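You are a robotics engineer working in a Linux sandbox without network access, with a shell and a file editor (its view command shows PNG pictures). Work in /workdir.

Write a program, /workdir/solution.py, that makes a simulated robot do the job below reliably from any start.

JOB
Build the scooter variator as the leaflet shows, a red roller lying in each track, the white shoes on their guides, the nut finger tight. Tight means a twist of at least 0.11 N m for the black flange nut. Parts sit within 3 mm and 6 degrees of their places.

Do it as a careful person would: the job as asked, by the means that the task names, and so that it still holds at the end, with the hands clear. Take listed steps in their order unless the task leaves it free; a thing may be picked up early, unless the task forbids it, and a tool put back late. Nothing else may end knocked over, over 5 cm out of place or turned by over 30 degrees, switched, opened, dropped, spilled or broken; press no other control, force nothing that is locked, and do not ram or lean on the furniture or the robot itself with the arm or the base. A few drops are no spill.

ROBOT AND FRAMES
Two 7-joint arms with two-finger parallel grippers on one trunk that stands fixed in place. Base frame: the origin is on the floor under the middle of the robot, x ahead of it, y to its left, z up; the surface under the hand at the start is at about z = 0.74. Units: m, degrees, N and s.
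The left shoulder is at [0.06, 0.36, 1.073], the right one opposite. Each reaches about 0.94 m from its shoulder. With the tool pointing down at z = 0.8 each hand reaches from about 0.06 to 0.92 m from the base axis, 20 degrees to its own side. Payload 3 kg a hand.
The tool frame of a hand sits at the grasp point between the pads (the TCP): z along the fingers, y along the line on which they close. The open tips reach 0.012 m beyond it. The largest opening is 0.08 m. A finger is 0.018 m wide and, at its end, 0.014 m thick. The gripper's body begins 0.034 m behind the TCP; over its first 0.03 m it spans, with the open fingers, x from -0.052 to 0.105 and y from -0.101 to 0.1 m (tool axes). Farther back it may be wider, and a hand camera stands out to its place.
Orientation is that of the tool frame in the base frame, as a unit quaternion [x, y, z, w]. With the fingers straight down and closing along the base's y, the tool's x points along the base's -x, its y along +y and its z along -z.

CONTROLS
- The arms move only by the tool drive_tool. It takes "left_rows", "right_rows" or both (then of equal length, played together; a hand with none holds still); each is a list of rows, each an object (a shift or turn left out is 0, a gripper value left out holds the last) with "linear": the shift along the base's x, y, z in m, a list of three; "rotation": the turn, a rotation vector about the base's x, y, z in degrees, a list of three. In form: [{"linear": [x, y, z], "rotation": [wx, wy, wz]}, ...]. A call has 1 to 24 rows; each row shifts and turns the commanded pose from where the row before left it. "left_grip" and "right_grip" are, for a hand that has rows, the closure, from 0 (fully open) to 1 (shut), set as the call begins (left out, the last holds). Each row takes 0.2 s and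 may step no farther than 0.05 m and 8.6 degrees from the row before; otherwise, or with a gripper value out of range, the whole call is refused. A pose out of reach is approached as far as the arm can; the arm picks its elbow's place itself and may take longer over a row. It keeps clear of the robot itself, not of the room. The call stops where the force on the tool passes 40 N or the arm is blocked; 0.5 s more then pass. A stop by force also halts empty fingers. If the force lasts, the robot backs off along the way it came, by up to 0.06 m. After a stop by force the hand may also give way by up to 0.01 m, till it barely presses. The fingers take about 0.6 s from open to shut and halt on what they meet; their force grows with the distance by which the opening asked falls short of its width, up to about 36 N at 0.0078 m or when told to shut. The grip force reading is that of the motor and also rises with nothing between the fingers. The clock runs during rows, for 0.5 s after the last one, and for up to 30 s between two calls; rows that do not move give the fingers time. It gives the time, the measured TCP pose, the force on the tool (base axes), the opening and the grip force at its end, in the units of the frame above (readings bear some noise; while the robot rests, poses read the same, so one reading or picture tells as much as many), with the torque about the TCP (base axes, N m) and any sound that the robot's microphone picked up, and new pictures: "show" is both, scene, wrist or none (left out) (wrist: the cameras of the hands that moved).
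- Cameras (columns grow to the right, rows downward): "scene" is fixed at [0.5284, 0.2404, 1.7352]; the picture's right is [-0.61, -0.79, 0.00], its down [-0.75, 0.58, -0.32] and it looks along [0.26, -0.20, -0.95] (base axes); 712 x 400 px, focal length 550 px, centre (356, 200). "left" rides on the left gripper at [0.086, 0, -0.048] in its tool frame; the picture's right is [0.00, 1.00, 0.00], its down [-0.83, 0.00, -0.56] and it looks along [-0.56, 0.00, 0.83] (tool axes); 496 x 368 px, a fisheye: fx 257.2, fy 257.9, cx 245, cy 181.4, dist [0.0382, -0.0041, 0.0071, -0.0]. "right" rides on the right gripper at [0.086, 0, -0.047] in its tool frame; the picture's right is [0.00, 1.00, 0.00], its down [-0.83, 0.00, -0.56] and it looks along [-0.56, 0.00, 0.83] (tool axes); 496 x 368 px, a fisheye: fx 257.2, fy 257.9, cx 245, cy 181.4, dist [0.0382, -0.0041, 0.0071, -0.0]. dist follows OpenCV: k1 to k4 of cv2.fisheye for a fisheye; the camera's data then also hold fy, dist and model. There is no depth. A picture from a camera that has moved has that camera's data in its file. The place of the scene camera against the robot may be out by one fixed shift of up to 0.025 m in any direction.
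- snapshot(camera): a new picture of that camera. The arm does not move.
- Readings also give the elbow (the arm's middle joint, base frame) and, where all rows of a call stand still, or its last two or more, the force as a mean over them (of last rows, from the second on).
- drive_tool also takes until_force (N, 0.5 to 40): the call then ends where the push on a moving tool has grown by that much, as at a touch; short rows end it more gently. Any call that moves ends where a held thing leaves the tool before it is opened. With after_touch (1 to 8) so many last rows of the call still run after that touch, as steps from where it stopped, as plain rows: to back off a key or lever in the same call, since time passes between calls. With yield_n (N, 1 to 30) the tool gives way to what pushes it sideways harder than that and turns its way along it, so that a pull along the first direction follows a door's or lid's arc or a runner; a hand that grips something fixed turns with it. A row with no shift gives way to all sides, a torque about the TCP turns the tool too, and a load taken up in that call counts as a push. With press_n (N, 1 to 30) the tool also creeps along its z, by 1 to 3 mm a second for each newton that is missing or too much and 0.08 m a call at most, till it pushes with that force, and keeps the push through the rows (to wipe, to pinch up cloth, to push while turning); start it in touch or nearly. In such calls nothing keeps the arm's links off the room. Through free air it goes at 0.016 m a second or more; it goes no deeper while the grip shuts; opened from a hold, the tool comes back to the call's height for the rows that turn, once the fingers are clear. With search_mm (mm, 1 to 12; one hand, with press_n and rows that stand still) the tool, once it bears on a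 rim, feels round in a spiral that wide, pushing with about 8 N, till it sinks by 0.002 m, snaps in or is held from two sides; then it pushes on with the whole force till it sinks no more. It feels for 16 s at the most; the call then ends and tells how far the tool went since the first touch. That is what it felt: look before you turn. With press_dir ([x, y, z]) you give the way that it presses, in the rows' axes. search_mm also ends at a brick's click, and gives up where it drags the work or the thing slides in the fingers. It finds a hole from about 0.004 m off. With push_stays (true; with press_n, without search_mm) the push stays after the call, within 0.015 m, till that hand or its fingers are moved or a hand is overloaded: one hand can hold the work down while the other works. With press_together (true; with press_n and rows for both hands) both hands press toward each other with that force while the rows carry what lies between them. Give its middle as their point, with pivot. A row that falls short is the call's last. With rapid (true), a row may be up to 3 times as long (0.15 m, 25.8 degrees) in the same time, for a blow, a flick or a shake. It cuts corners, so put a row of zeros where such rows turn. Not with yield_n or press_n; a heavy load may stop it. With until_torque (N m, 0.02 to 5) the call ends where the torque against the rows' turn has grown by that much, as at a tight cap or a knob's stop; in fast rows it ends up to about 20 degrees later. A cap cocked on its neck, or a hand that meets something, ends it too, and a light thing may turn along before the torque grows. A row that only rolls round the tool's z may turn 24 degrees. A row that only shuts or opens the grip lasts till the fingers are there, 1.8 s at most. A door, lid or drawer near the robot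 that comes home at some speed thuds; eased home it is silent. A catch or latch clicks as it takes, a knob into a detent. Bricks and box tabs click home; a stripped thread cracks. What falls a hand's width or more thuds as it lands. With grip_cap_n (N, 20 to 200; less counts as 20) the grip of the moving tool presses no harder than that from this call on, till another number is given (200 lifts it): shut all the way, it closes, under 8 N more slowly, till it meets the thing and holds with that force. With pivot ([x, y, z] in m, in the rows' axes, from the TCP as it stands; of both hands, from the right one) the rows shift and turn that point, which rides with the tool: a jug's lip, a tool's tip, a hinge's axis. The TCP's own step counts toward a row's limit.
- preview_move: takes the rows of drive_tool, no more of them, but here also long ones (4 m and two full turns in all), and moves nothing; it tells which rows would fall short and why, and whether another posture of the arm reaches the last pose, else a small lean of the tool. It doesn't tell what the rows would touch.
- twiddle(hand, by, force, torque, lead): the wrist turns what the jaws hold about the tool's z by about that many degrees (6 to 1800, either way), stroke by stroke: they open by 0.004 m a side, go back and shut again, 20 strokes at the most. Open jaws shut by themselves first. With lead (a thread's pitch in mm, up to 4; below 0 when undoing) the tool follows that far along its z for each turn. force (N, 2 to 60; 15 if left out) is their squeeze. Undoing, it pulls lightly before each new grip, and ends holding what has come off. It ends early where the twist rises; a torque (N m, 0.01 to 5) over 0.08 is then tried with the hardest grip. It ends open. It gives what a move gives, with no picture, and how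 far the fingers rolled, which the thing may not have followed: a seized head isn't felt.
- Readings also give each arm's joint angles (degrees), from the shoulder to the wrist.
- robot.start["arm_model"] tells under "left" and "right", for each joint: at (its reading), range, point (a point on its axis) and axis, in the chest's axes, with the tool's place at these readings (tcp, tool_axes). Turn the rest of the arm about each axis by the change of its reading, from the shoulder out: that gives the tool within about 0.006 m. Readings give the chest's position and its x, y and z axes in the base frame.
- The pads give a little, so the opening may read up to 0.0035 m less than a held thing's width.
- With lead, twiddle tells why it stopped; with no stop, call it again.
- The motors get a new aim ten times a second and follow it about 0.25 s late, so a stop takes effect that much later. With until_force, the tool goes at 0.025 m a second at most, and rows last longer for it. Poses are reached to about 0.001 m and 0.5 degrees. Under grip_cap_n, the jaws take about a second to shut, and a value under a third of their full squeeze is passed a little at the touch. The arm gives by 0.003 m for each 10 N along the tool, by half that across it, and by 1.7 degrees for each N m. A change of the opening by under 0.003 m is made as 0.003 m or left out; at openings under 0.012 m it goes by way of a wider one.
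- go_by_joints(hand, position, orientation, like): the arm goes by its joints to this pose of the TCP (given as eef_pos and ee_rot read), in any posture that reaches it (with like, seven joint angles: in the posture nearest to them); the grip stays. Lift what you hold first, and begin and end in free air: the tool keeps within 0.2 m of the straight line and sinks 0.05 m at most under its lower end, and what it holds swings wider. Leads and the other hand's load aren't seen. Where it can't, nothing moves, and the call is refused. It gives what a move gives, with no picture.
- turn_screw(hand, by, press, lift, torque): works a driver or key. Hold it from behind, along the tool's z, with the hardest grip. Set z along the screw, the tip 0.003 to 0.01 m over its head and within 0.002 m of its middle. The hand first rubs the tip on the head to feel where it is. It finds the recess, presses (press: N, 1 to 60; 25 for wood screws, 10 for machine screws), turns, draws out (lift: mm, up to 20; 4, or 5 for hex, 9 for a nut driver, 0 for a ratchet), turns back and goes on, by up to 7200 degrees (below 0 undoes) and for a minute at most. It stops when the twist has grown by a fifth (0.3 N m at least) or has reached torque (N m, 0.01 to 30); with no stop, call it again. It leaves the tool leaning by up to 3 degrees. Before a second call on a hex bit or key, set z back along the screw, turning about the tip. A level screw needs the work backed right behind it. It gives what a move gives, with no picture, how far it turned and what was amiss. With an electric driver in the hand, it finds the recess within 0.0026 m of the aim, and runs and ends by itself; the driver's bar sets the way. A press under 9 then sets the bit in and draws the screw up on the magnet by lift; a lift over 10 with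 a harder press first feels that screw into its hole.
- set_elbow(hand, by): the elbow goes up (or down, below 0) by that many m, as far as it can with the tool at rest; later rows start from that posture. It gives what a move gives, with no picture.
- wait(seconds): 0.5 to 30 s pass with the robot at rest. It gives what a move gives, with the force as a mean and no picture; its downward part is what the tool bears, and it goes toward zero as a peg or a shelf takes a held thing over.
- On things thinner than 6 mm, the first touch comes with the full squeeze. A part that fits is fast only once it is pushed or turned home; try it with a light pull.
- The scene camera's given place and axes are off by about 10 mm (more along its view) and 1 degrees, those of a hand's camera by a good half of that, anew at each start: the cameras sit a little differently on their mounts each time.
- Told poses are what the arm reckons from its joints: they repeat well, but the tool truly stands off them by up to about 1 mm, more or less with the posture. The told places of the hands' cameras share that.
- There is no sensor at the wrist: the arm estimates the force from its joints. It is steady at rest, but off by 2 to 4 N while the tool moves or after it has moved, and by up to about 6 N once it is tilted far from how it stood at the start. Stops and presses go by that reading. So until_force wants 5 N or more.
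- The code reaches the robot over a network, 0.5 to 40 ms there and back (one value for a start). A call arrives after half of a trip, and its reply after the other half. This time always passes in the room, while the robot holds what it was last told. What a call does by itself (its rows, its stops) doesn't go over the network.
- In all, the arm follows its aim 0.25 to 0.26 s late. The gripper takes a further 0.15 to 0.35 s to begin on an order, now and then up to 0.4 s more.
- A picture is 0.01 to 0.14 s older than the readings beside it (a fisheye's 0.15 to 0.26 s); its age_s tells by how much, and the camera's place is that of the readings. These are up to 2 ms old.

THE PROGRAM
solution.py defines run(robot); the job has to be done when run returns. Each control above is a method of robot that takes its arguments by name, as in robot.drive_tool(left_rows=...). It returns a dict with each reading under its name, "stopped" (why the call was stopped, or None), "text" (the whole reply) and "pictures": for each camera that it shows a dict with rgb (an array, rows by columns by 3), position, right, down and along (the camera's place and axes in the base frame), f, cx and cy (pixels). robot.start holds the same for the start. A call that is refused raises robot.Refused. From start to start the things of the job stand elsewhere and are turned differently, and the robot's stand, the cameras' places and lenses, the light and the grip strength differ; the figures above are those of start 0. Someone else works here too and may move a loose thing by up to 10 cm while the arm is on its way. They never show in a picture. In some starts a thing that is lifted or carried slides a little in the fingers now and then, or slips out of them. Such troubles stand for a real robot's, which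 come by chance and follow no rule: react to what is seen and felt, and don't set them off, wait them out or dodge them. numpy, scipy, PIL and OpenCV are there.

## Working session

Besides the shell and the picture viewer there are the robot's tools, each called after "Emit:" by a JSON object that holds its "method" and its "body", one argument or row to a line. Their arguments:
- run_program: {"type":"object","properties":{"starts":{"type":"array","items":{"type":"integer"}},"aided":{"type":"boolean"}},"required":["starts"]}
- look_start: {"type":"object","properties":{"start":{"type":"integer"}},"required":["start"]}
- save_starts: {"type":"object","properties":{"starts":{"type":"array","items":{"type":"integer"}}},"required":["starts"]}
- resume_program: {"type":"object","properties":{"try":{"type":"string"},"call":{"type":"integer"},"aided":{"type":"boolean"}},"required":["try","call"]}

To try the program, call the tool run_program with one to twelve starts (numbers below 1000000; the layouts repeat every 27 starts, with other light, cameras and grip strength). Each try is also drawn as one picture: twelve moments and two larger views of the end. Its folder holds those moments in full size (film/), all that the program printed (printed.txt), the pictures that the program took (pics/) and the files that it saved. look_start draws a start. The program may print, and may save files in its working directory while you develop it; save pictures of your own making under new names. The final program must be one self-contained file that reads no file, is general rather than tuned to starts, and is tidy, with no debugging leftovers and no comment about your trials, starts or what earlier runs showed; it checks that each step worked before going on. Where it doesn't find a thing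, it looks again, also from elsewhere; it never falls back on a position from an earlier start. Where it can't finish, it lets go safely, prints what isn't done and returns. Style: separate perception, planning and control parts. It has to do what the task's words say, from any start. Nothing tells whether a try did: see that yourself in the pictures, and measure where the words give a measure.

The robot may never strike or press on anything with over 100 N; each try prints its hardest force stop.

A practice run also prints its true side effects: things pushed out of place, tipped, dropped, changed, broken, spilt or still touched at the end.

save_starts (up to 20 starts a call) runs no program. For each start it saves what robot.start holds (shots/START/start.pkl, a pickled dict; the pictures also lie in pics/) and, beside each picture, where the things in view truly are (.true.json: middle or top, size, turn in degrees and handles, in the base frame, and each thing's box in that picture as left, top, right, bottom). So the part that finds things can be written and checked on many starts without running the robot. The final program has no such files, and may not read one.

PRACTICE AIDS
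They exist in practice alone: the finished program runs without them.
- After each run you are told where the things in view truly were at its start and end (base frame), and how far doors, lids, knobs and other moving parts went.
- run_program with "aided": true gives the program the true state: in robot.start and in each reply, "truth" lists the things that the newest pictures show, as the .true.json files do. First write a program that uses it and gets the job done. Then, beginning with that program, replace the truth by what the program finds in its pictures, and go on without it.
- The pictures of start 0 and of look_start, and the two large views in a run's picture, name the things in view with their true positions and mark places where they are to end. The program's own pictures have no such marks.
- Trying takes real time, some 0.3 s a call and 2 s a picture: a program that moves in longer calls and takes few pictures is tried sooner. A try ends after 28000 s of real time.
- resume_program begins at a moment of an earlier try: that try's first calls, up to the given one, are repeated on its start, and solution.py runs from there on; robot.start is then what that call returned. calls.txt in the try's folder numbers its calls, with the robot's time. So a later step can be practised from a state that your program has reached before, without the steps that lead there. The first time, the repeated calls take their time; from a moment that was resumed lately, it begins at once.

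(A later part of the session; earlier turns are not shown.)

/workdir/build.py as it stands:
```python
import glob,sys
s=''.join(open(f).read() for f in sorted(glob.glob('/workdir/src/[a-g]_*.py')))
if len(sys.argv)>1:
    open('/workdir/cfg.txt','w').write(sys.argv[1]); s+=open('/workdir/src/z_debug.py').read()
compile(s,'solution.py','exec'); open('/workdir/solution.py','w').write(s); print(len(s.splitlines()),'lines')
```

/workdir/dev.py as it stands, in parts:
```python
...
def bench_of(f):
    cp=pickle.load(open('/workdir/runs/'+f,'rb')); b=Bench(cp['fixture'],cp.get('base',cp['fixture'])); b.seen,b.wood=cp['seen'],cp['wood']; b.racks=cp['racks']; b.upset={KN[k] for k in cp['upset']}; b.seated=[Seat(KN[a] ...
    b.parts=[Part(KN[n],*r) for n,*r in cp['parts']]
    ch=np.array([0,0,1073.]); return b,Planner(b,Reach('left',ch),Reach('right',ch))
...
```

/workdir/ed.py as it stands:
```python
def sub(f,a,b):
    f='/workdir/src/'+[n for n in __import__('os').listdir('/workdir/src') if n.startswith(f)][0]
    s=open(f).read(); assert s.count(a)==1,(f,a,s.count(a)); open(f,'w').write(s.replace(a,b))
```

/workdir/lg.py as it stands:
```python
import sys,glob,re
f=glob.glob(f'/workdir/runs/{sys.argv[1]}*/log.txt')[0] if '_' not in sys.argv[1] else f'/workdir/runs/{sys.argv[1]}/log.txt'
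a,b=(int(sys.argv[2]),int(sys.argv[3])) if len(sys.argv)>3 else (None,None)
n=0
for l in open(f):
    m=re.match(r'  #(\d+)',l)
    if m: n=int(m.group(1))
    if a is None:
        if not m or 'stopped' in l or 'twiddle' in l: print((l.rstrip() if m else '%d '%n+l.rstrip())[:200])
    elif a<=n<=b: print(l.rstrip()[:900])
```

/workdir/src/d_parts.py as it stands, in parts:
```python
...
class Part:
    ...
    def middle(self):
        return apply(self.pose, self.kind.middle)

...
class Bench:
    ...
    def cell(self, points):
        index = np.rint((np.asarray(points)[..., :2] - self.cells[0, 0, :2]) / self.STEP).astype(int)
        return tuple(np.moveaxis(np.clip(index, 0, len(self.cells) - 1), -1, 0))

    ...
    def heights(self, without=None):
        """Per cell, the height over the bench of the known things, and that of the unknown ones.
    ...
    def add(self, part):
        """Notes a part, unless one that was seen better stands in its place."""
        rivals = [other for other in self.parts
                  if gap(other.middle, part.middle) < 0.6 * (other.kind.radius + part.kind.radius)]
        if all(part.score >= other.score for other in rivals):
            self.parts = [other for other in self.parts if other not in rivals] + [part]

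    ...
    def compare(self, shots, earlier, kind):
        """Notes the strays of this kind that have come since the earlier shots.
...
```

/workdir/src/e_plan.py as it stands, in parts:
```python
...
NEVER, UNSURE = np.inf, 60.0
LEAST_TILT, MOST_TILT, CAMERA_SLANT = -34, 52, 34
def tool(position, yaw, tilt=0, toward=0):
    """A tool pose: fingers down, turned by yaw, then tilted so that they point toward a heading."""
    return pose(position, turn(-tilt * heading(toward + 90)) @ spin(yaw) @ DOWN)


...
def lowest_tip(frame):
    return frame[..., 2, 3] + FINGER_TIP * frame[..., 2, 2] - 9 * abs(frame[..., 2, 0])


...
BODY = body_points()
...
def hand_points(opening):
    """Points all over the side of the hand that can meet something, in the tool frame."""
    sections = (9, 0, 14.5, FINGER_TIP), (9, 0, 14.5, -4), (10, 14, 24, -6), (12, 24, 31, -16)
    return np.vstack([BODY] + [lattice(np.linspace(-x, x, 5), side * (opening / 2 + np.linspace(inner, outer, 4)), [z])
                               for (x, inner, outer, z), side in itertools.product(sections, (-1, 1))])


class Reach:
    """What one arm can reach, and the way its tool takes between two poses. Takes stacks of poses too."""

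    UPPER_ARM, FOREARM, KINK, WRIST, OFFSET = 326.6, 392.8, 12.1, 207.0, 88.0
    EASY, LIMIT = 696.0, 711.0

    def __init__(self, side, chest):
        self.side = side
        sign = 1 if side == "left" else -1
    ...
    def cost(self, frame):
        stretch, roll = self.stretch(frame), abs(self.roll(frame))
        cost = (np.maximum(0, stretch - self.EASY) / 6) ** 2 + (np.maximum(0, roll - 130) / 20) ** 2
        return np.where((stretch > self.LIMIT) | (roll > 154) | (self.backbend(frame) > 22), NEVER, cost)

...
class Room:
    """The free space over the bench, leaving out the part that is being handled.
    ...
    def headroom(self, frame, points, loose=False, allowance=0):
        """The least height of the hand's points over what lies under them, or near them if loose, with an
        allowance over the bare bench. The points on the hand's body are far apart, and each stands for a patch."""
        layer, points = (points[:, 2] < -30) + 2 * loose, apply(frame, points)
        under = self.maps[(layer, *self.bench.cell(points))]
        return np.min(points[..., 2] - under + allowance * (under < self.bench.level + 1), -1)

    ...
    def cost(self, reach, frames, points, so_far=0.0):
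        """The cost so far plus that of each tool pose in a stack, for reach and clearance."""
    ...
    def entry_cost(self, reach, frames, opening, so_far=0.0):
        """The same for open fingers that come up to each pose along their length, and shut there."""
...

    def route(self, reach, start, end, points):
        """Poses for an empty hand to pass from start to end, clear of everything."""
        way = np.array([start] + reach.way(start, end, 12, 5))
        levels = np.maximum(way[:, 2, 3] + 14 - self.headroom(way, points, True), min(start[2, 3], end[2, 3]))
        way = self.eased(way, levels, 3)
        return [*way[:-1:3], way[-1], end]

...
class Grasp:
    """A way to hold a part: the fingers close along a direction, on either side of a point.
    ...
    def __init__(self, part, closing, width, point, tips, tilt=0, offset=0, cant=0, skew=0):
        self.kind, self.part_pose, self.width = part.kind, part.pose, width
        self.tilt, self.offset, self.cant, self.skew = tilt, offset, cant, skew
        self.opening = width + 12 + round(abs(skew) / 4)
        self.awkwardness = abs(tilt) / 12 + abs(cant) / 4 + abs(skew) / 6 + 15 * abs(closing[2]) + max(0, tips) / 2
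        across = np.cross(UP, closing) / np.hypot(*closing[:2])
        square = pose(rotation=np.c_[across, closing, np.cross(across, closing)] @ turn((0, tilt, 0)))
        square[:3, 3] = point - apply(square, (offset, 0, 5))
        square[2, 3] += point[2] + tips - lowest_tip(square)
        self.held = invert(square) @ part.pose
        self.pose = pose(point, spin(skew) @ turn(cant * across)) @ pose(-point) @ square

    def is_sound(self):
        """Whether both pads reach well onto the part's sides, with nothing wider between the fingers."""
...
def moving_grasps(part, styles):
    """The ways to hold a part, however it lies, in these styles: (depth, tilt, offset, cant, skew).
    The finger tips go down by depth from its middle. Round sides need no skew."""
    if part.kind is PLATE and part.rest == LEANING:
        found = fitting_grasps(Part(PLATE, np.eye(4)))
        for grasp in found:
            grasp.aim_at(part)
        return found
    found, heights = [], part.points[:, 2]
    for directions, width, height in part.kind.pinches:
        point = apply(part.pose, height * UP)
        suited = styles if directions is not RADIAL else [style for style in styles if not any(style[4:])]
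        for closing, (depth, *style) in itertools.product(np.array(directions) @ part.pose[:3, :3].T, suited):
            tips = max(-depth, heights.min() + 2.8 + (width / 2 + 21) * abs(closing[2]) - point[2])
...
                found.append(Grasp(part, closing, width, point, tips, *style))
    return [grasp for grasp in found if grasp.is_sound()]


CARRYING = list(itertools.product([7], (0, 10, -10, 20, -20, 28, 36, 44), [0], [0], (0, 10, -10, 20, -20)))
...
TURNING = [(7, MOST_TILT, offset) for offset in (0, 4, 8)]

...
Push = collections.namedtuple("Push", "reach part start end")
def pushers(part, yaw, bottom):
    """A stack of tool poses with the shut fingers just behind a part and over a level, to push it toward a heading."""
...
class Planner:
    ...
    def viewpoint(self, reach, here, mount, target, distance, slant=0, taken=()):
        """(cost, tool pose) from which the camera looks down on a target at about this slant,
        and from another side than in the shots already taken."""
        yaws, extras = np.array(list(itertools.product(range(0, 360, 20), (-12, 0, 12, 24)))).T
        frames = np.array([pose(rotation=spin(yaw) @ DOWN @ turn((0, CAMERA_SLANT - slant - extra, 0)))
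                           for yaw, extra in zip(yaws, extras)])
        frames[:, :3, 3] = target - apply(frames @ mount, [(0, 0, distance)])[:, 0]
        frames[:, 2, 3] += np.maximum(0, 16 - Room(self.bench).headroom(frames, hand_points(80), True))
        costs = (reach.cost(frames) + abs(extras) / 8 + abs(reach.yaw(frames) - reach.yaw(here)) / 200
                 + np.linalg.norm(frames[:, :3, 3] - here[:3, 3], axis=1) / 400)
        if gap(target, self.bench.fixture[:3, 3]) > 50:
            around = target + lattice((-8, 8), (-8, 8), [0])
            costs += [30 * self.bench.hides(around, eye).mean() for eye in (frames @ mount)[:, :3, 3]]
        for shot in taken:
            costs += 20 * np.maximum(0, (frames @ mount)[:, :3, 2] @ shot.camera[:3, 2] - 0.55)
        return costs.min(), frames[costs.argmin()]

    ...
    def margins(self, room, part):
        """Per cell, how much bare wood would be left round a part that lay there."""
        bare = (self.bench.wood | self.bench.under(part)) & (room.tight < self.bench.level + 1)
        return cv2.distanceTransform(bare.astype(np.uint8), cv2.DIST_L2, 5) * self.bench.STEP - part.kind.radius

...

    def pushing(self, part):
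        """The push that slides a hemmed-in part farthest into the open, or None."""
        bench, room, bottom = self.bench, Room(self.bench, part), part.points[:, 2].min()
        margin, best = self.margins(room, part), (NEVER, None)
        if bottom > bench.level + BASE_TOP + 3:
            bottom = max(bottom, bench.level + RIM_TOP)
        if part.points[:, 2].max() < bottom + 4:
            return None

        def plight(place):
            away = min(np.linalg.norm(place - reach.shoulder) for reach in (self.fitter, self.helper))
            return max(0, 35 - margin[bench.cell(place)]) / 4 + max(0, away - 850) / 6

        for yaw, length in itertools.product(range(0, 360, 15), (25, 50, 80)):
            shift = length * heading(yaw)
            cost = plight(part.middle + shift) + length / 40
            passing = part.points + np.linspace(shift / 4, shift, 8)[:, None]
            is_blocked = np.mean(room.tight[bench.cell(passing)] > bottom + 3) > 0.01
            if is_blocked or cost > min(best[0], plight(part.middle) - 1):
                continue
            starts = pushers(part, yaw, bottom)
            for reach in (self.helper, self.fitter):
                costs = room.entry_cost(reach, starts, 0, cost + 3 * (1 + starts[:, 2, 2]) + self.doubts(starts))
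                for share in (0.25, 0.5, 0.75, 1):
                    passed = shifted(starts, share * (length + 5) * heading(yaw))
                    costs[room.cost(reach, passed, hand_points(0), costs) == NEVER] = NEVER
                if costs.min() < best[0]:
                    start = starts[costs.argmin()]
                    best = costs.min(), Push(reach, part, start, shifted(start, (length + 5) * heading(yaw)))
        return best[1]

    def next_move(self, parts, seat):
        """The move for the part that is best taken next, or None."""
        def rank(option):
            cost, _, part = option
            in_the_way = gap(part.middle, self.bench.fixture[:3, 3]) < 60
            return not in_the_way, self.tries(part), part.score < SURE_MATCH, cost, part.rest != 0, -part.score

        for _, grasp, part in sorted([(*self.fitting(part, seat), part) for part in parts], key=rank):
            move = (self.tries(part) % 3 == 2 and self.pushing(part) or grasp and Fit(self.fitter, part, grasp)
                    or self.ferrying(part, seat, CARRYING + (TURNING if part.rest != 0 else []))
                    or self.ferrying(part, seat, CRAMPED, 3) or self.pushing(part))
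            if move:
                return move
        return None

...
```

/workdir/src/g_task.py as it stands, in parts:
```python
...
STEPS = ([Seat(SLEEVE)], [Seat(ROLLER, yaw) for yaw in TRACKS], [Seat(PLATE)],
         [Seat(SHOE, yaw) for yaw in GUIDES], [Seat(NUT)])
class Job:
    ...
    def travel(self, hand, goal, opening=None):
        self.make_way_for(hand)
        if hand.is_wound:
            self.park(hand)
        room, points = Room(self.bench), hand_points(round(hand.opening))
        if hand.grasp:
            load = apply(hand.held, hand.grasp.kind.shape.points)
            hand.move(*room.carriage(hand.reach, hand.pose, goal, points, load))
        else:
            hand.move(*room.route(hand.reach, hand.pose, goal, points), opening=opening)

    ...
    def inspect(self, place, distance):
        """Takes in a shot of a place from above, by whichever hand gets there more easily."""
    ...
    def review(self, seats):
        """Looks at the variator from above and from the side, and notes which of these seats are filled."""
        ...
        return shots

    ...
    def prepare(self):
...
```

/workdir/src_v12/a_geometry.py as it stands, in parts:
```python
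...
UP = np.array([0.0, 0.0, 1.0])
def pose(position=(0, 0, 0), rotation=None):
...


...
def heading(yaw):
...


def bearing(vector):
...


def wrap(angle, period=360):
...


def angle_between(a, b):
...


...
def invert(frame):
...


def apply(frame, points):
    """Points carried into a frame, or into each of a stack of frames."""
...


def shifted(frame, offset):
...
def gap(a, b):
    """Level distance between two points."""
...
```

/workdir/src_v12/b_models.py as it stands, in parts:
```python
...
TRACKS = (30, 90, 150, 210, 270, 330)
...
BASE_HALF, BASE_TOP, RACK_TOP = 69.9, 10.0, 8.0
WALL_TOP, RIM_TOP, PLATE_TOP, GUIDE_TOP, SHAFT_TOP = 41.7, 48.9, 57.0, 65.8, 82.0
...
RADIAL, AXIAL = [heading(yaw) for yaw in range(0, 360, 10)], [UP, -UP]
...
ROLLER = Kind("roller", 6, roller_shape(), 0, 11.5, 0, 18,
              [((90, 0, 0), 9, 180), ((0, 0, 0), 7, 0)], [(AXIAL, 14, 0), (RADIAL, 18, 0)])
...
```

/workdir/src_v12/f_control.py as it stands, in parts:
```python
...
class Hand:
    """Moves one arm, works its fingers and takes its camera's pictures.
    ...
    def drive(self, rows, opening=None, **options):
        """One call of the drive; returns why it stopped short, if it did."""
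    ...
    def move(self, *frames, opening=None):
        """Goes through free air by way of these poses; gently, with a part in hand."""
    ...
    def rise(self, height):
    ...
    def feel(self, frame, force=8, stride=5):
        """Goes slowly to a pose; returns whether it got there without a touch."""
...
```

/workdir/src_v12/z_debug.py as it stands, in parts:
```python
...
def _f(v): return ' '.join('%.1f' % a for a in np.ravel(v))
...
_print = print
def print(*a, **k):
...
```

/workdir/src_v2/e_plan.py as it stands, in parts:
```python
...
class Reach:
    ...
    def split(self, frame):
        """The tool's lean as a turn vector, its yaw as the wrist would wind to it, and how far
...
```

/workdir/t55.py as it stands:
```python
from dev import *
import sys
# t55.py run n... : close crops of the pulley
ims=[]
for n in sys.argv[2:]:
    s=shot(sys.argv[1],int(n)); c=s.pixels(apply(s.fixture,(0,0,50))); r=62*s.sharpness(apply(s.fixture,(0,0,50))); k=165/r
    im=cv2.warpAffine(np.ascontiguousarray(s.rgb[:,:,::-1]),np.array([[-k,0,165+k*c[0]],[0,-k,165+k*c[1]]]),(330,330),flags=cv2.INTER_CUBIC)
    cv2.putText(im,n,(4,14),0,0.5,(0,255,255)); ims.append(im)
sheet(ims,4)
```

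```bash
cd /workdir; cat > p1.py <<'E'
from ed import sub
sub('e','''            tips = max(-depth, heights.min() + 2.8 + (width / 2 + 21) * abs(closing[2]) - point[2])
            if abs(closing[2]) < 0.55 and point[2] + tips < heights.max() - 4:
                found.append(Grasp(part, closing, width, point, tips, *style))
''','''            slope = 90 - angle_between(closing, UP)
            lean = abs(slope - cant)
            tips = max(-depth, heights.min() + 2.8 + (width / 2 + 21) * np.sin(np.radians(lean)) - point[2])
            if lean < 33 and abs(cant) < abs(slope) + 13 and point[2] + tips < heights.max() - 4:
                found.append(Grasp(part, closing, width, point, tips, tilt, offset, cant, skew))
''')
sub('e','''        suited = styles if directions is not RADIAL else [style for style in styles if not any(style[4:])]
        for closing, (depth, *style) in itertools.product(np.array(directions) @ part.pose[:3, :3].T, suited):
''','''        closings = np.array(directions) @ part.pose[:3, :3].T
        suited = [style for style in styles if directions is not RADIAL or style[4] == 0]
        for closing, (depth, tilt, offset, cant, skew) in itertools.product(closings, suited):
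''')
sub('e','TURNING = [(7, MOST_TILT, offset) for offset in (0, 4, 8)]','TURNING = [(7, MOST_TILT, offset, 0, 0) for offset in (0, 4, 8)]')
sub('e','''CRAMPED = list(itertools.product((7, 3, 1, -1, -4), (0, 16, -16, 32, -32), (0, 6, -6), (0, 12, -12), (0, 16, -16)))''',
'''CRAMPED = list(itertools.product((7, 3, 1, -1, -4), (0, 16, -16, 32, -32), (0, 6, -6), (0, 12, -12, 26, -26, 40, -40),
                                 (0, 16, -16)))''')
sub('e','''        self.opening = width + 12 + round(abs(skew) / 4)
''','''        self.opening = width + 12 + round(abs(skew) / 4 + max(0, abs(cant) - 12) / 4)
''')
sub('e','''class Reach:''','''SWEPT = np.vstack([BODY] + [hand_points(opening)[len(BODY):] for opening in (0, 27, 54, 80)])


class Reach:''')
sub('e','headroom(frames, hand_points(80), True)','headroom(frames, SWEPT, True)')
sub('e','''    def route(self, reach, start, end, points):
        """Poses for an empty hand to pass from start to end, clear of everything."""''','''    def route(self, reach, start, end):
        """Poses for an empty hand to pass from start to end, clear of everything however far it is open."""''')
sub('e','self.headroom(way, points, True), min(start','self.headroom(way, SWEPT, True), min(start')
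sub('g','''        room, points = Room(self.bench), hand_points(round(hand.opening))
        if hand.grasp:
            load = apply(hand.held, hand.grasp.kind.shape.points)
''','''        room = Room(self.bench)
        if hand.grasp:
            points, load = hand_points(round(hand.opening)), apply(hand.held, hand.grasp.kind.shape.points)
''')
sub('g','room.route(hand.reach, hand.pose, goal, points)','room.route(hand.reach, hand.pose, goal)')
E
python p1.py; ls runs/050_start90/cp*| head -12 | xargs -n1 basename | xargs; python t56.py 050_start90:112 050_start90:129 050_start90:197 044_start63:175 044_start63:235 044_start63:295 044_start63:330 049_start88:353
```

```text
cp104.pkl cp112.pkl cp121.pkl cp129.pkl cp132.pkl cp140.pkl cp187.pkl cp197.pkl cp206.pkl cp214.pkl cp217.pkl cp225.pkl
050_start90:112 roller [809.49  75.46 782.72] axis [ 0.4  -0.65  0.65] 2s Push left None
   push [ 23.73 -12.58  67.41] [ 0. 85.  0.] [ 0.13 -0.22 -0.97]
050_start90:129 roller [811.94  76.92 785.46] axis [ 0.15 -0.59  0.79] 2s Push left None
   push [ 25.15 -14.06  65.32] [ 0. 85.  0.] [ 0.26 -0.   -0.97]
050_start90:197 roller [812.39  76.89 784.55] axis [ 0.14 -0.59  0.79] 2s Push left None
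   push [ 25.59 -14.09  65.32] [ 0. 85.  0.] [ 0.26 -0.   -0.97]
044_start63:175 roller [786.9   97.85 789.63] axis [ 0.25  0.84 -0.48] 7s Ferry left (14, 0, -6, -26, -16, np.float64(2.1), array([ 0.53,  0.84, -0.05]))
044_start63:235 roller [784.63  96.24 788.81] axis [-0.02 -0.7  -0.71] 7s Ferry left (18, 0, 6, -26, 0, np.float64(-0.5), array([-0.85,  0.52, -0.01]))
044_start63:295 roller [784.7   97.23 788.7 ] axis [0.02 0.47 0.88] 6s Ferry left (18, 0, 6, -12, 0, np.float64(0.7), array([-0.89,  0.46, -0.01]))
044_start63:330 roller [781.85  97.74 790.91] axis [1.   0.05 0.  ] 2s Push left None
   push [-20.71  11.02  66.88] [42.5  73.61  0.  ] [ 0.26 -0.   -0.97]
049_start88:353 shoe [767.66   2.26 763.64] axis [ 0.08 -0.93  0.35] 5s Ferry right (16, -16, -6, 0, -16, np.float64(5.3), array([-0.88, -0.01, -0.48]))
049_start88:353 shoe [785.76  30.26 805.73] axis [-0.98 -0.2   0.  ] 1s Ferry right (18, -20, 0, 0, -20, np.float64(-5.2), array([-0.99,  0.14,  0.  ]))
```

```bash
cd /workdir; cat > t57.py <<'E'
from dev import *
import sys
for f in sys.argv[1:]:
  b,P=bench_of(f)
  for p in b.parts:
    if not p.stray: continue
    print(f,p.kind.name,p.rest,apply(invert(b.fixture),p.middle),(invert(b.fixture)@p.pose)[:3,2],p.score)
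    room=Room(b,p); 
    snd=Grasp.is_sound; Grasp.is_sound=lambda g:True
    gs=moving_grasps(p,CRAMPED); Grasp.is_sound=snd
    hs=[(room.headroom(g.pose,hand_points(g.opening)),room.headroom(g.pose,hand_points(g.opening-13)),g) for g in gs]
    seen=set()
    for h,h2,g in sorted(hs,key=lambda t:-min(t[:2])):
        k=(g.width,abs(g.cant),g.is_sound())
        if k in seen: continue
        seen.add(k); print('  %.1f %.1f'%(h,h2),g.is_sound(),g.width,g.tilt,g.offset,g.cant,g.skew,round(lowest_tip(g.pose)-p.middle[2],1),P.fitter.cost(g.pose))
E
python t57.py 050_start90/cp112.pkl 050_start90/cp129.pkl
```

```text
050_start90/cp112.pkl roller -1 [24.78 15.21 42.7 ] [ 0.4  -0.65  0.65] 0.7694884538650513
  1.0 1.0 False 14 -32 6 40 -16 -0.1 inf
  -1.7 -1.3 False 14 -32 6 26 -16 1.5 inf
  -2.9 -1.3 True 14 -16 6 26 -16 1.5 inf
  -3.1 -3.5 False 18 16 6 26 0 0.8 inf
  -3.5 -3.6 False 18 -32 6 40 0 0.3 inf
  -4.8 -4.8 True 14 32 6 40 -16 -5.0 0.0
  -5.1 -3.9 True 14 -32 6 12 -16 3.7 inf
  -7.4 -7.2 True 18 0 0 40 0 -2.5 inf
  -7.5 -7.0 True 18 0 6 26 0 -1.2 inf
  -8.3 -5.1 True 18 0 6 12 0 5.4 inf
  -10.6 -9.9 False 18 16 6 12 0 2.8 inf
  -10.9 -10.9 False 18 -16 6 0 0 6.6 0.0
  -19.1 -9.6 True 18 0 6 0 0 6.6 inf
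050_start90/cp129.pkl roller -1 [27.24 16.67 45.45] [ 0.14 -0.59  0.79] 0.7487033307552338
  2.1 2.5 False 18 -16 6 26 0 2.6 0.7010188983965928
  0.2 1.4 False 18 16 -6 -12 0 3.7 inf
  -0.6 -1.3 True 14 -16 6 40 0 -0.8 inf
  -1.2 -1.6 False 18 -16 -6 0 0 4.0 inf
  -2.1 -2.5 False 14 -16 6 40 16 -0.8 inf
  -2.7 -0.5 True 18 32 -6 26 0 -1.1 inf
  -3.8 -3.0 True 14 -32 6 26 0 1.3 inf
  2.5 -3.8 False 18 16 6 40 0 -0.2 inf
  -4.2 -2.6 True 18 -16 0 12 0 3.3 1.2879685955404125
  -4.8 -4.5 True 18 0 0 0 0 4.0 inf
  -8.3 -8.1 True 18 0 -6 40 0 -3.5 3.9594752037955425
```

```bash
cd /workdir; cat > p1.py <<'E'
from ed import sub
s=open('src/e_plan.py').read(); a=s.index('    def pushing(self, part):'); b=s.index('    def next_move(')
s=s[:a]+'''    def pushing(self, part):
        """The push that slides a hemmed-in part farthest into the open, by another way than before; or None.
        For one that is lodged in the pulley, a short nudge is better than none."""
        bench, room, bottom = self.bench, Room(self.bench, part), part.points[:, 2].min()
        margin, best = self.margins(room, part), (NEVER, None)
        is_lodged = bottom > bench.level + BASE_TOP + 3
        bottom = max(bottom, is_lodged * (bench.level + RIM_TOP))
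        if part.points[:, 2].max() < bottom + 4:
            return None
        tried = [bearing(place - frame[:3, 3]) for place, frame in self.letdowns if gap(place, part.middle) < 15]

        def plight(place):
            away = min(np.linalg.norm(place - reach.shoulder) for reach in (self.fitter, self.helper))
            return max(0, 35 - margin[bench.cell(place)]) / 4 + max(0, away - 850) / 6

        for yaw, length in itertools.product(range(0, 360, 15), (8, 25, 50, 80)):
            shift = length * heading(yaw)
            gain = plight(part.middle) - plight(part.middle + shift) - length / 40
            cost = sum(max(0, 120 - abs(wrap(yaw - before))) / 5 for before in tried) - gain
            passing = part.points + np.linspace(shift / 4, shift, 8)[:, None]
            is_blocked = np.mean(room.tight[bench.cell(passing)] > bottom + 3) > 0.01
            if cost > best[0] or (is_blocked and length > 8 if is_lodged else is_blocked or gain < 1):
                continue
            starts = pushers(part, yaw, bottom)
            for reach in (self.helper, self.fitter):
                costs = room.entry_cost(reach, starts, 0, cost + 3 * (1 + starts[:, 2, 2]))
                for share in (0.25, 0.5, 0.75, 1):
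                    passed = shifted(starts, share * (length + 5) * heading(yaw))
                    costs[room.cost(reach, passed, hand_points(0), costs) == NEVER] = NEVER
                if costs.min() < best[0]:
                    start = starts[costs.argmin()]
                    best = costs.min(), Push(reach, part, start, shifted(start, (length + 5) * heading(yaw)))
        return best[1]

'''+s[b:]
open('src/e_plan.py','w').write(s)
E
python p1.py; cat > t60.py <<'E'
from dev import *
import sys
for a in sys.argv[1:]:
    run,cp=a.split(':'); b,P=bench_of(f'{run}/cp{int(cp):03d}.pkl')
    for p in b.parts:
        if not p.stray: continue
        for k in range(4):
            t0=time.time(); m=P.pushing(p)
            if not m: print(a,None); break
            d=m.end[:3,3]-m.start[:3,3]; print(a,k,m.reach.side,'%.0fs yaw %.0f len %.0f'%(time.time()-t0,bearing(d),np.linalg.norm(d)),m.start[:3,2]); P.letdowns.append((p.middle,m.start))
E
python t60.py 050_start90:112 050_start90:129 044_start63:330
```

```text
050_start90:112 0 left 0s yaw 90 len 85 [ 0.13 -0.22 -0.97]
050_start90:112 1 left 1s yaw -135 len 13 [ 0.13 -0.22 -0.97]
050_start90:112 2 left 1s yaw -30 len 13 [ 0.13 -0.22 -0.97]
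050_start90:112 3 left 1s yaw -150 len 13 [ 0.26 -0.   -0.97]
050_start90:129 0 left 0s yaw 90 len 85 [ 0.26 -0.   -0.97]
050_start90:129 1 left 1s yaw -135 len 13 [ 0.13 -0.22 -0.97]
050_start90:129 2 left 1s yaw -30 len 13 [ 0.  0. -1.]
050_start90:129 3 left 1s yaw -165 len 13 [ 0.26 -0.   -0.97]
044_start63:330 0 left 0s yaw 60 len 85 [ 0.26 -0.   -0.97]
044_start63:330 1 left 1s yaw -135 len 13 [-0.   -0.26 -0.97]
044_start63:330 2 left 1s yaw -60 len 13 [ 0.  0. -1.]
044_start63:330 3 left 1s yaw 150 len 13 [ 0.22  0.13 -0.97]
```

```bash
cd /workdir; cat > p1.py <<'E'
from ed import sub
sub('e','''            is_blocked = np.mean(room.tight[bench.cell(passing)] > bottom + 3) > 0.01
            if cost > best[0] or (is_blocked and length > 8 if is_lodged else is_blocked or gain < 1):
''','''            is_free = np.mean(room.tight[bench.cell(passing)] > bottom + 3) < 0.01
            helps = (is_free or length < 10) if is_lodged else (is_free and gain > 1)
            if cost > best[0] or not helps:
''')
sub('g','''        self.inspect(part.middle, 150)
        if part in self.bench.parts:''','''        if not part.stray:
            self.inspect(part.middle, 150)
        if part in self.bench.parts:''')
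E
python p1.py; python build.py "{'cp':'runs/049_start90/cp104.pkl','upto':2,'attempts':3}"
```

```text
2483 lines
```

Emit:
{"method": "resume_program", "body": {
  "try": "049_start90",
  "call": 104,
  "aided": true
}}

```text
start 90: the program ran to its end; ended at 945 s after 307 calls; force stops 0; side effects: none; picture: runs/051_start90/film.png
truly, at the start (base frame, m): pulley sleeve middle [0.662, -0.08, 0.761], turned -66.0 degrees; ramp plate middle [0.838, -0.074, 0.747], turned -93.0 degrees; red roller weight middle [0.755, 0.38, 0.757], turned -90.0 degrees; red roller weight middle [0.749, 0.306, 0.757], turned -90.0 degrees; red roller weight middle [0.755, 0.28, 0.757], turned -90.0 degrees; red roller weight middle [0.853, 0.358, 0.757], turned -90.0 degrees; red roller weight middle [0.855, 0.33, 0.757], turned -90.0 degrees; red roller weight middle [0.855, 0.28, 0.757], turned -90.0 degrees; white guide shoe middle [0.891, -0.186, 0.749], turned -5.0 degrees; white guide shoe middle [0.649, -0.201, 0.749], turned 13.0 degrees; white guide shoe middle [0.77, -0.168, 0.749], turned -23.0 degrees; black flange nut middle [0.812, -0.278, 0.746], turned -117.0 degrees
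truly, at the end (base frame, m): pulley sleeve middle [0.785, 0.06, 0.773], turned 12.0 degrees; ramp plate middle [0.838, -0.074, 0.747], turned -93.0 degrees; red roller weight middle [0.812, 0.077, 0.785], turned -60.0 degrees; red roller weight middle [0.763, 0.073, 0.778], turned -30.0 degrees; red roller weight middle [0.785, 0.086, 0.778], turned -92.0 degrees; red roller weight middle [0.784, 0.034, 0.778], turned 90.0 degrees; red roller weight middle [0.809, 0.049, 0.785], turned -144.0 degrees; red roller weight middle [0.762, 0.047, 0.778], turned 30.0 degrees; white guide shoe middle [0.891, -0.186, 0.749], turned -5.0 degrees; white guide shoe middle [0.649, -0.201, 0.749], turned 13.0 degrees; white guide shoe middle [0.77, -0.168, 0.749], turned -23.0 degrees; black flange nut middle [0.812, -0.278, 0.746], turned -117.0 degrees; black damper rubber middle [0.685, -0.492, 0.754], turned -90.0 degrees; black damper rubber middle [0.685, -0.577, 0.754], turned -90.0 degrees; black damper rubber middle [0.81, -0.492, 0.754], turned -90.0 degrees; black damper rubber middle [0.81, -0.577, 0.754], turned -90.0 degrees
#119 Setback: a roller had strayed onto the fixture.
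#174 Setback: the roller doesn't go in.
#191 Setback: a roller had strayed onto the fixture.
#327 Setback: a roller doesn't sit right.
#342 Setback: a roller had strayed onto the fixture.
#359 Setback: a roller had strayed onto the fixture.
#374 Setback: a roller had strayed onto the fixture.
#391 Setback: a roller had strayed onto the fixture.
#409 Setback: a roller had strayed onto the fixture.
#409 Giving up, as the roller step keeps going wrong. Not done: roller (2 of 6 not in place), tightening the nut.
```

```bash
cd /workdir; python lg.py 051_start90 104 409 | grep  "^pick left roller -1\|^push\|seen roller -1\|!!!\|evidence roller \(30\|330\) \|^===\|til_force=8.*w0.0" | cut -c1-130 | head -90
```

```text
 evidence roller 30 2 0.32
 evidence roller 330 2 -0.11
 seen roller -1 810.4 75.9 785.2 0.74 true -0.4 -0.9 -0.2 yaw -109
=== fit roller 30 call 112 clock 226.1
push left roller -1 810.4 75.9 785.2 by 0.0 85.0 0.0 axis [ 0.26 -0.   -0.97]
  #115 l 6 til_force=8 | 807.9 45.2 805.6 F 0.6 1.3 -0.9 w0.0
  #116 l 18 til_force=8 | 807.7 66.2 808.5 F -1.2 1.2 4.8 w0.0 stopped in row 6 (left hand): the force on the tool changed by as m
!!! Setback: a roller had strayed onto the fixture.
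=== recover roller 30 call 119 clock 242.9
 evidence roller 30 2 -0.09
 evidence roller 330 2 -0.04
 seen roller -1 811.8 76.9 782.7 0.73 true 0.2 -0.9 2.3 yaw -98
=== fit roller 30 call 127 clock 257.3
!!! Setback: the roller doesn't go in.
=== recover roller 30 call 174 clock 418.1
 evidence roller 30 2 -0.12
 evidence roller 330 2 -0.04
 seen roller -1 812.1 76.4 783.3 0.81 true -0.1 -0.4 1.7 yaw -58
=== fit roller 30 call 184 clock 440.5
push left roller -1 812.1 76.4 783.3 by -11.3 -6.5 0.0 axis [ 0.26 -0.   -0.97]
  #187 l 6 til_force=8 | 834.5 90.5 807.6 F -1.7 -0.3 -0.3 w0.0
  #188 l 4 til_force=8 | 822.4 83.3 807.1 F 0.0 -0.2 -1.2 w0.0
!!! Setback: a roller had strayed onto the fixture.
=== recover roller 30 call 191 clock 457.1
 evidence roller 30 2 0.64
 evidence roller 330 2 -0.12
=== fit roller 90 call 199 clock 478.1
=== fit roller 150 call 222 clock 535.6
=== fit roller 210 call 242 clock 564.1
=== fit roller 270 call 262 clock 595.4
=== fit roller 330 call 287 clock 640.7
 evidence roller 330 1 0.25
 evidence roller 330 2 0.40
!!! Setback: a roller doesn't sit right.
=== recover roller 30 call 327 clock 730.8
 evidence roller 30 2 -0.24
 evidence roller 330 2 0.40
 seen roller -1 809.5 46.2 784.5 0.85 true 0.5 0.8 0.5 yaw -159
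 seen roller -1 811.8 77.1 783.2 0.73 true 0.2 -0.1 1.8 yaw -60
=== fit roller 30 call 335 clock 742.2
push left roller -1 809.5 46.2 784.5 by -6.5 11.3 0.0 axis [ 0.22 -0.13 -0.97]
  #338 l 6 til_force=8 | 818.7 27.0 807.1 F -0.2 -0.9 -0.3 w0.0
  #339 l 4 til_force=8 | 812.8 38.3 807.8 F 0.4 -1.2 -1.8 w0.0
!!! Setback: a roller had strayed onto the fixture.
=== recover roller 30 call 342 clock 761.2
 evidence roller 30 2 -0.23
 evidence roller 330 2 0.59
 seen roller -1 811.8 77.1 782.6 0.74 true 0.2 -0.1 2.4 yaw -60
=== fit roller 30 call 350 clock 786.7
push left roller -1 811.8 77.1 782.6 by 11.3 -6.5 0.0 axis [-0.   -0.5  -0.87]
  #354 l 6 til_force=8 | 796.9 89.5 808.5 F 0.9 0.5 -0.2 w0.0
  #355 l 4 til_force=8 | 807.4 83.7 809.9 F 0.2 -0.8 0.6 w0.0
!!! Setback: a roller had strayed onto the fixture.
=== recover roller 30 call 359 clock 809.4
 evidence roller 30 2 -0.18
 evidence roller 330 2 0.63
 seen roller -1 811.7 77.1 783.1 0.75 true 0.3 -0.1 1.9 yaw -60
=== fit roller 30 call 367 clock 828.4
push left roller -1 811.7 77.1 783.1 by 0.0 85.0 0.0 axis [ 0.26 -0.   -0.97]
  #370 l 6 til_force=8 | 809.5 45.7 808.5 F -0.5 -1.2 3.5 w0.0
  #371 l 19 til_force=8 | 809.4 58.6 810.2 F 0.5 0.3 -1.2 w0.0 stopped in row 5 (left hand): the force on the tool changed by as m
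!!! Setback: a roller had strayed onto the fixture.
=== recover roller 30 call 374 clock 845.1
 evidence roller 30 2 -0.18
 evidence roller 330 2 0.43
 seen roller -1 809.0 48.5 784.8 0.78 true 1.0 0.5 0.2 yaw -162
 seen roller -1 811.7 77.1 782.9 0.73 true 0.3 -0.1 2.1 yaw -60
=== fit roller 30 call 382 clock 860.1
push right roller -1 809.0 48.5 784.8 by 11.3 6.5 0.0 axis [ 0.26 -0.   -0.97]
  #387 r 6 til_force=8 | 779.3 33.1 808.5 F 0.5 -1.1 0.5 w0.0
  #388 r 4 til_force=8 | 790.9 39.6 807.3 F -2.9 0.0 0.3 w0.0
!!! Setback: a roller had strayed onto the fixture.
=== recover roller 30 call 391 clock 886.4
 evidence roller 30 2 -0.18
 evidence roller 330 2 0.44
 seen roller -1 809.4 48.3 784.0 0.79 true 0.6 0.7 1.0 yaw -162
 seen roller -1 811.5 77.4 786.6 0.75 true 0.5 -0.4 -1.6 yaw -60
=== fit roller 30 call 402 clock 910.3
push left roller -1 809.4 48.3 784.0 by -11.3 6.5 0.0 axis [ 0.22 -0.13 -0.97]
  #405 l 6 til_force=8 | 827.3 38.4 805.2 F 0.2 0.7 0.2 w0.0
  #406 l 4 til_force=8 | 816.9 44.5 810.0 F 1.2 -1.1 0.0 w0.0 stopped in row 4 (left hand): the force on the tool changed by as mu
!!! Setback: a roller had strayed onto the fixture.
!!! Giving up, as the roller step keeps going wrong. Not done: roller (2 of 6 not in place), tightening the nut.
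```

```bash
cd /workdir; python lg.py 051_start90 287 318 | cut -c1-170; python t55.py 051_start90 197 199 333 335 348 350 400 402
```

```text
  #287 l 1 show=wrist | 782.9 58.8 873.1 F 1.1 0.1 -0.7 w80.0
 fixture 0.0 -0.5 0.0 / -0.0 0.0 0.0 0.82
 evidence roller 270 2 0.90
=== fit roller 330 call 287 clock 640.7
pick left roller 0 853.8 330.2 757.0 w14 yaw 107 tilt 44 cant 0 skew 20 off 0 stretch 691
  #288 l 24 left_grip=0.61 | 821.1 322.6 841.4 F -0.8 -0.5 -0.4 w30.6
  #289 l 9 left_grip=0.61 | 833.0 403.4 841.0 F 1.5 -1.1 -0.7 w30.6
  #290 l 1 show=wrist | 833.0 403.4 840.9 F 1.5 -1.1 -0.9 w30.6
  #291 l 3 | 844.5 361.5 796.0 F -1.5 0.8 -0.8 w30.6
  #292 l 1 show=wrist | 844.5 361.5 796.0 F -1.3 1.0 -0.8 w30.6
 seen roller 0 854.8 329.5 757.0 0.84 true 0.2 0.5 0.0 yaw -90
  #293 l 3 | 846.9 348.6 783.3 F 1.1 0.4 -1.3 w30.6
  #294 l 6 til_force=8 | 853.4 332.5 765.8 F 2.5 -0.5 -1.6 w30.6
  #295 l 4 left_grip=1.0 | 853.4 332.6 765.7 F 2.6 -0.3 -1.4 w13.6
put left roller 0 804.7 336.2 749.0
  #296 l 20 | 801.1 334.2 763.4 F 0.0 -1.0 -0.3 w13.3
  #297 l 5 til_force=6 | 802.6 334.3 759.0 F 1.5 0.1 -0.7 w13.3 stopped in row 5 (left hand): the force on the tool changed by as much as was asked; the c
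  #298 l 3 left_grip=0.68 | 802.5 334.3 759.0 F 0.8 -0.2 -1.4 w25.3
  #299 l 2 | 803.0 334.5 789.4 F 0.9 -0.6 -1.8 w25.3
pick left roller 0 804.7 336.2 749.0 w14 yaw -150 tilt 0 cant 0 skew 0 off 4 stretch 662
  #300 l 24 left_grip=0.68 | 800.3 334.6 863.6 F -0.3 0.6 -0.5 w25.3
  #301 l 2 left_grip=0.68 | 800.3 334.4 863.3 F -2.0 -1.3 -2.0 w25.3
  #302 l 1 show=wrist | 800.3 334.3 863.3 F -2.1 -1.2 -1.8 w25.3
  #303 l 3 | 800.6 334.6 799.7 F 0.9 -1.7 -0.8 w25.3
  #304 l 1 show=wrist | 800.6 334.6 800.1 F 1.0 -1.8 -0.6 w25.3
 seen roller 0 802.7 334.4 749.0 0.84 true 0.3 -0.4 0.0 yaw -150
  #305 l 2 | 799.4 331.5 783.1 F -0.3 -1.3 0.9 w25.3
  #306 l 6 til_force=8 | 798.6 331.9 758.0 F 0.5 0.0 -1.5 w25.3
  #307 l 4 left_grip=1.0 | 798.6 331.9 758.0 F 0.2 -0.2 -1.3 w13.4
  #308 l 1 show=wrist | 798.6 331.9 758.0 F 0.5 -0.2 -1.2 w13.4
 gripped 0.5 -0.1 0.0 / -0.0 -0.0 -0.1 0.79 true -0.1 0.3 0.0 yaw -149
  #309 l 24 | 803.7 49.7 846.8 F 1.2 -1.2 -1.7 w13.3
  #310 l 3 | 803.1 49.0 826.2 F 1.3 -0.4 -0.2 w13.3
  #311 l 1 show=wrist | 803.1 48.9 826.3 F 1.4 -0.2 0.0 w13.3
 in hand 0.1 -0.1 0.1 / 0.0 -0.0 -0.1 0.83 true 0.4 0.1 -0.1 yaw 150
 fixture -0.1 -0.0 0.0 / 0.0 -0.0 -0.0 0.83
  #312 l 4 til_force=7 | 803.5 49.0 811.8 F 0.5 0.5 -1.7 w13.3
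  #313 l 1 show=wrist | 803.7 49.2 812.1 F 0.7 0.3 -1.9 w13.3
 in hand 0.0 -0.0 0.0 / 0.0 -0.0 -0.1 0.81 true -0.1 -0.2 0.0 yaw 150
 fixture -0.1 -0.0 0.3 / 0.0 -0.0 -0.0 0.85
  #314 l 2 | 804.0 50.1 809.3 F 0.4 -0.1 -2.0 w13.3
  #315 l 2 | 803.0 49.1 809.0 F -0.4 0.7 -2.1 w13.3
  #316 l 3 til_force=7 | 803.8 48.2 803.2 F 0.6 -1.6 2.4 w13.3
  #317 l 2 til_force=7 | 804.0 48.0 803.0 F 3.7 -4.5 5.6 w13.3
  #318 l 2 press_n=10 search_mm=2 | 801.5 47.5 799.7 F 2.5 -2.9 7.8 w13.3
```

View /workdir/tmp/a.png

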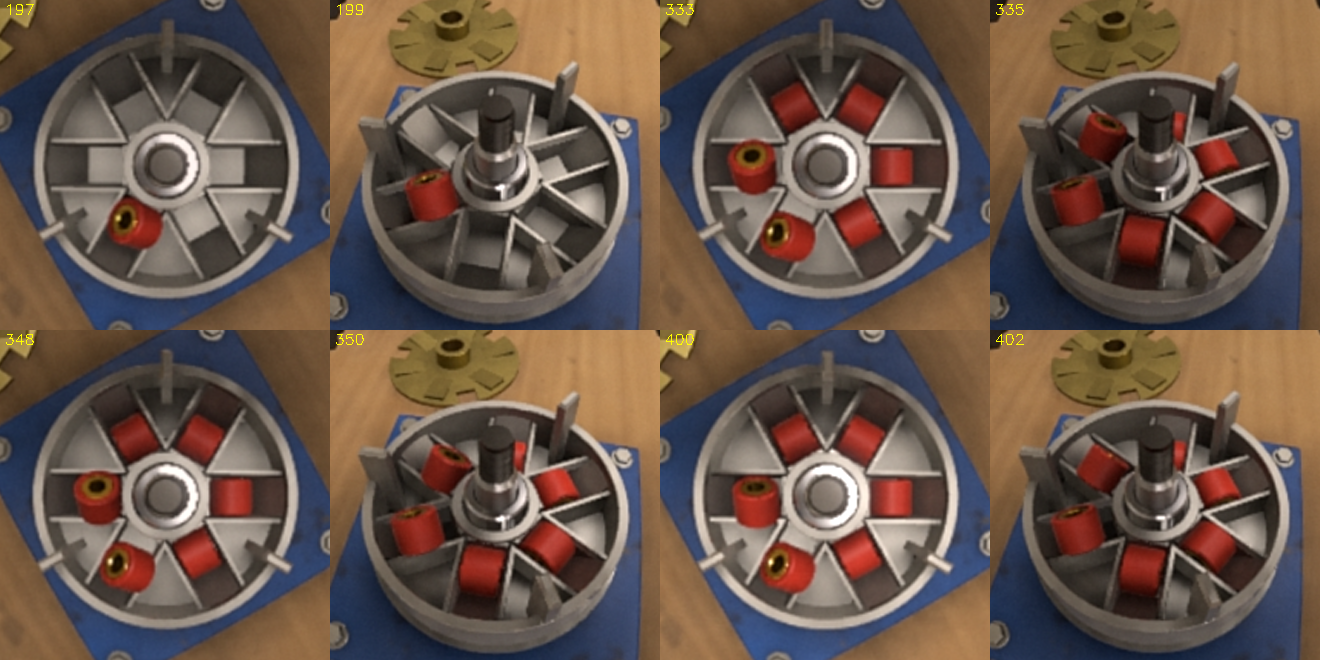

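```bash
cd /workdir; python - <<'E'
import glob,collections,numpy as np
for n in '12':
    v=collections.defaultdict(list)
    for f in glob.glob('runs/04[0-9]_*/log.txt'):
        for l in open(f):
            w=l.split()
            if w[:2]==['evidence','roller'] and w[3]==n: v[w[2]].append(float(w[4]))
    a=np.concatenate(list(v.values())); print(n,len(a),np.histogram(a,[-9,0.3,0.4,0.5,0.55,0.6,0.65,0.7,0.75,0.8,0.85,1.1])[0])
for f in sorted(glob.glob('runs/04[0-9]_*/log.txt')):
    x=[l.split()[2:] for l in open(f) if l.startswith(' evidence roller') and l.split()[3]=='2' and 0.45<float(l.split()[4])<0.75]
    if x: print(f[5:-8],*[a+':'+c for a,b,c in x][:12])
E
```

```text
1 154 [ 40   0   0   0   0   0   0   0   0   0 114]
2 502 [245   4   0   0   0   0   0   1  64  69 119]
048_start67 150:0.74
```

```bash
cd /workdir; cat > hook9.py <<'E'
def hook(job):
    job.prepare(); hand = job.fitter; fx = job.bench.fixture
    def stray():
        s = [p for p in job.bench.parts if p.stray]
        _print('stray', *[_f(apply(invert(fx), p.middle)) + ' axis ' + ' '.join('%.2f' % a for a in p.pose[:3, 2] * np.sign(p.pose[2, 2])) for p in s], 'seated', len(job.bench.seated))
        return s and s[0]
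    for edge, mode in _CFG['modes']:
        p = stray()
        if not p: break
        loc = apply(invert(fx), p.middle); yaw = min(TRACKS, key=lambda y: abs(wrap(y - bearing(loc)))); r, t = fx[:3, :3] @ heading(yaw), fx[:3, :3] @ heading(yaw + 90)
        lean = np.sign(p.pose[:3, 2] @ t * p.pose[2, 2]); op = 20
        c = fx[:3, 3] + 24 * r + t * lean * (edge - op / 2)
        f = min([tool(c + 59 * UP, bearing(r) + k) for k in (0, 180)], key=lambda f: hand.reach.cost(f))
        job.travel(hand, shifted(f, 45 * UP), op); hand.move(shifted(f, 12 * UP)); hand.feel(f, 5, 2.5)
        z0 = hand.pose[2, 3] - fx[2, 3] - 12
        if mode == 'search': hand.drive([Hand.STILL] * 2, press_n=8, search_mm=3, press_dir=[0, 0, -1])
        elif mode == 'rub':
            d = (r * 0.0015).tolist(); e = (-r * 0.0015).tolist()
            hand.drive(([{'linear': e}] * 2 + [{'linear': d}] * 2) * 5, press_n=5)
        elif mode == 'down': hand.feel(shifted(f, -2 * UP), 12, 2.5)
        _print(edge, mode, 'touch %.1f end %.1f' % (z0, hand.pose[2, 3] - fx[2, 3] - 12))
        hand.rise(45); job.bench.compare(job.review(STEPS[1]), job.reference, ROLLER)
    stray(); raise SystemExit
E
python build.py "{'cp':'runs/049_start90/cp104.pkl','hook':'hook9.py','modes':[(6,'search'),(6,'rub'),(4,'rub'),(8,'rub')]}"
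```

```text
2483 lines
```

Emit:
{"method": "resume_program", "body": {
  "try": "049_start90",
  "call": 104,
  "aided": true
}}

```text
start 90: the program ran to its end; ended at 251 s after 18 calls; force stops 1, the hardest at 44 N; side effects: none; picture: runs/052_start90/film.png
truly, at the start (base frame, m): pulley sleeve middle [0.662, -0.08, 0.761], turned -66.0 degrees; ramp plate middle [0.838, -0.074, 0.747], turned -93.0 degrees; red roller weight middle [0.755, 0.38, 0.757], turned -90.0 degrees; red roller weight middle [0.749, 0.306, 0.757], turned -90.0 degrees; red roller weight middle [0.755, 0.28, 0.757], turned -90.0 degrees; red roller weight middle [0.853, 0.358, 0.757], turned -90.0 degrees; red roller weight middle [0.855, 0.33, 0.757], turned -90.0 degrees; red roller weight middle [0.855, 0.28, 0.757], turned -90.0 degrees; white guide shoe middle [0.891, -0.186, 0.749], turned -5.0 degrees; white guide shoe middle [0.649, -0.201, 0.749], turned 13.0 degrees; white guide shoe middle [0.77, -0.168, 0.749], turned -23.0 degrees; black flange nut middle [0.812, -0.278, 0.746], turned -117.0 degrees
truly, at the end (base frame, m): pulley sleeve middle [0.785, 0.06, 0.773], turned 8.0 degrees; ramp plate middle [0.838, -0.074, 0.747], turned -93.0 degrees; red roller weight middle [0.808, 0.073, 0.778], turned -150.0 degrees; red roller weight middle [0.749, 0.306, 0.757], turned -90.0 degrees; red roller weight middle [0.755, 0.28, 0.757], turned -90.0 degrees; red roller weight middle [0.853, 0.358, 0.757], turned -90.0 degrees; red roller weight middle [0.855, 0.33, 0.757], turned -90.0 degrees; red roller weight middle [0.855, 0.28, 0.757], turned -90.0 degrees; white guide shoe middle [0.891, -0.186, 0.749], turned -5.0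 degrees; white guide shoe middle [0.649, -0.201, 0.749], turned 13.0 degrees; white guide shoe middle [0.77, -0.168, 0.749], turned -23.0 degrees; black flange nut middle [0.812, -0.278, 0.746], turned -117.0 degrees; leaflet middle [1.05, 0.148, 0.873], turned -78.0 degrees; black damper rubber middle [0.685, -0.492, 0.754], turned -90.0 degrees; black damper rubber middle [0.685, -0.577, 0.754], turned -90.0 degrees; black damper rubber middle [0.81, -0.492, 0.754], turned -90.0 degrees
stray 25.1 15.7 45.3 axis 0.14 -0.59 0.80 seated 1
6 search touch 46.8 end 43.9
stray seated 2
stray seated 2
```

```bash
cd /workdir; python lg.py 052_start90 113 118 | cut -c1-330; python build.py "{'cp':'runs/049_start90/cp104.pkl','hook':'hook9.py','modes':[(6,'none'),(6,'down'),(6,'rub'),(4,'rub'),(8,'rub')]}"
```

```text
  #113 l 18 left_grip=0.75 | 803.1 74.8 844.8 F 1.4 -0.2 1.3 w20.2
  #114 l 2 | 803.5 76.2 810.3 F -0.2 -1.6 -0.7 w20.2
  #115 l 6 til_force=5 | 803.4 75.4 798.8 F 1.1 0.1 -0.6 w20.2
  #116 l 2 press_n=8 search_mm=3 | 804.3 73.5 795.9 F -7.9 1.4 4.5 w21.0 stopped in row 2 (left hand): the force on the tool passed its limit at 44 N (the readings
  #117 l 3 | 804.6 73.7 839.7 F 1.5 0.9 -1.6 w18.0
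  #118 l 24 left_grip=0.0 | 766.1 28.0 861.2 F 1.0 -1.1 -2.9 w79.4
2483 lines
```

Emit:
{"method": "resume_program", "body": {
  "try": "049_start90",
  "call": 104,
  "aided": false
}}

```text
start 90: the program ran to its end; ended at 293 s after 37 calls; force stops 0; side effects: none; picture: runs/053_start90/film.png
truly, at the start (base frame, m): pulley sleeve middle [0.662, -0.08, 0.761], turned -66.0 degrees; ramp plate middle [0.838, -0.074, 0.747], turned -93.0 degrees; red roller weight middle [0.755, 0.38, 0.757], turned -90.0 degrees; red roller weight middle [0.749, 0.306, 0.757], turned -90.0 degrees; red roller weight middle [0.755, 0.28, 0.757], turned -90.0 degrees; red roller weight middle [0.853, 0.358, 0.757], turned -90.0 degrees; red roller weight middle [0.855, 0.33, 0.757], turned -90.0 degrees; red roller weight middle [0.855, 0.28, 0.757], turned -90.0 degrees; white guide shoe middle [0.891, -0.186, 0.749], turned -5.0 degrees; white guide shoe middle [0.649, -0.201, 0.749], turned 13.0 degrees; white guide shoe middle [0.77, -0.168, 0.749], turned -23.0 degrees; black flange nut middle [0.812, -0.278, 0.746], turned -117.0 degrees
truly, at the end (base frame, m): pulley sleeve middle [0.785, 0.06, 0.773], turned 8.0 degrees; ramp plate middle [0.838, -0.074, 0.747], turned -93.0 degrees; red roller weight middle [0.808, 0.075, 0.785], turned -87.0 degrees; red roller weight middle [0.749, 0.306, 0.757], turned -90.0 degrees; red roller weight middle [0.755, 0.28, 0.757], turned -90.0 degrees; red roller weight middle [0.853, 0.358, 0.757], turned -90.0 degrees; red roller weight middle [0.855, 0.33, 0.757], turned -90.0 degrees; red roller weight middle [0.855, 0.28, 0.757], turned -90.0 degrees; white guide shoe middle [0.891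, -0.186, 0.749], turned -5.0 degrees; white guide shoe middle [0.649, -0.201, 0.749], turned 13.0 degrees; white guide shoe middle [0.77, -0.168, 0.749], turned -23.0 degrees; black flange nut middle [0.812, -0.278, 0.746], turned -117.0 degrees; leaflet middle [1.05, 0.148, 0.873], turned -78.0 degrees; black damper rubber middle [0.685, -0.492, 0.754], turned -90.0 degrees; black damper rubber middle [0.685, -0.577, 0.754], turned -90.0 degrees; black damper rubber middle [0.81, -0.492, 0.754], turned -90.0 degrees
stray 24.9 15.5 42.3 axis 0.16 -0.40 0.90 seated 1
6 none touch 47.6 end 47.6
stray 24.7 15.9 41.3 axis 0.45 -0.72 0.52 seated 1
6 down touch 47.2 end 45.8
stray 24.4 15.2 42.5 axis 0.47 -0.62 0.63 seated 1
6 rub touch 47.4 end 46.0
stray seated 2
stray seated 2
```

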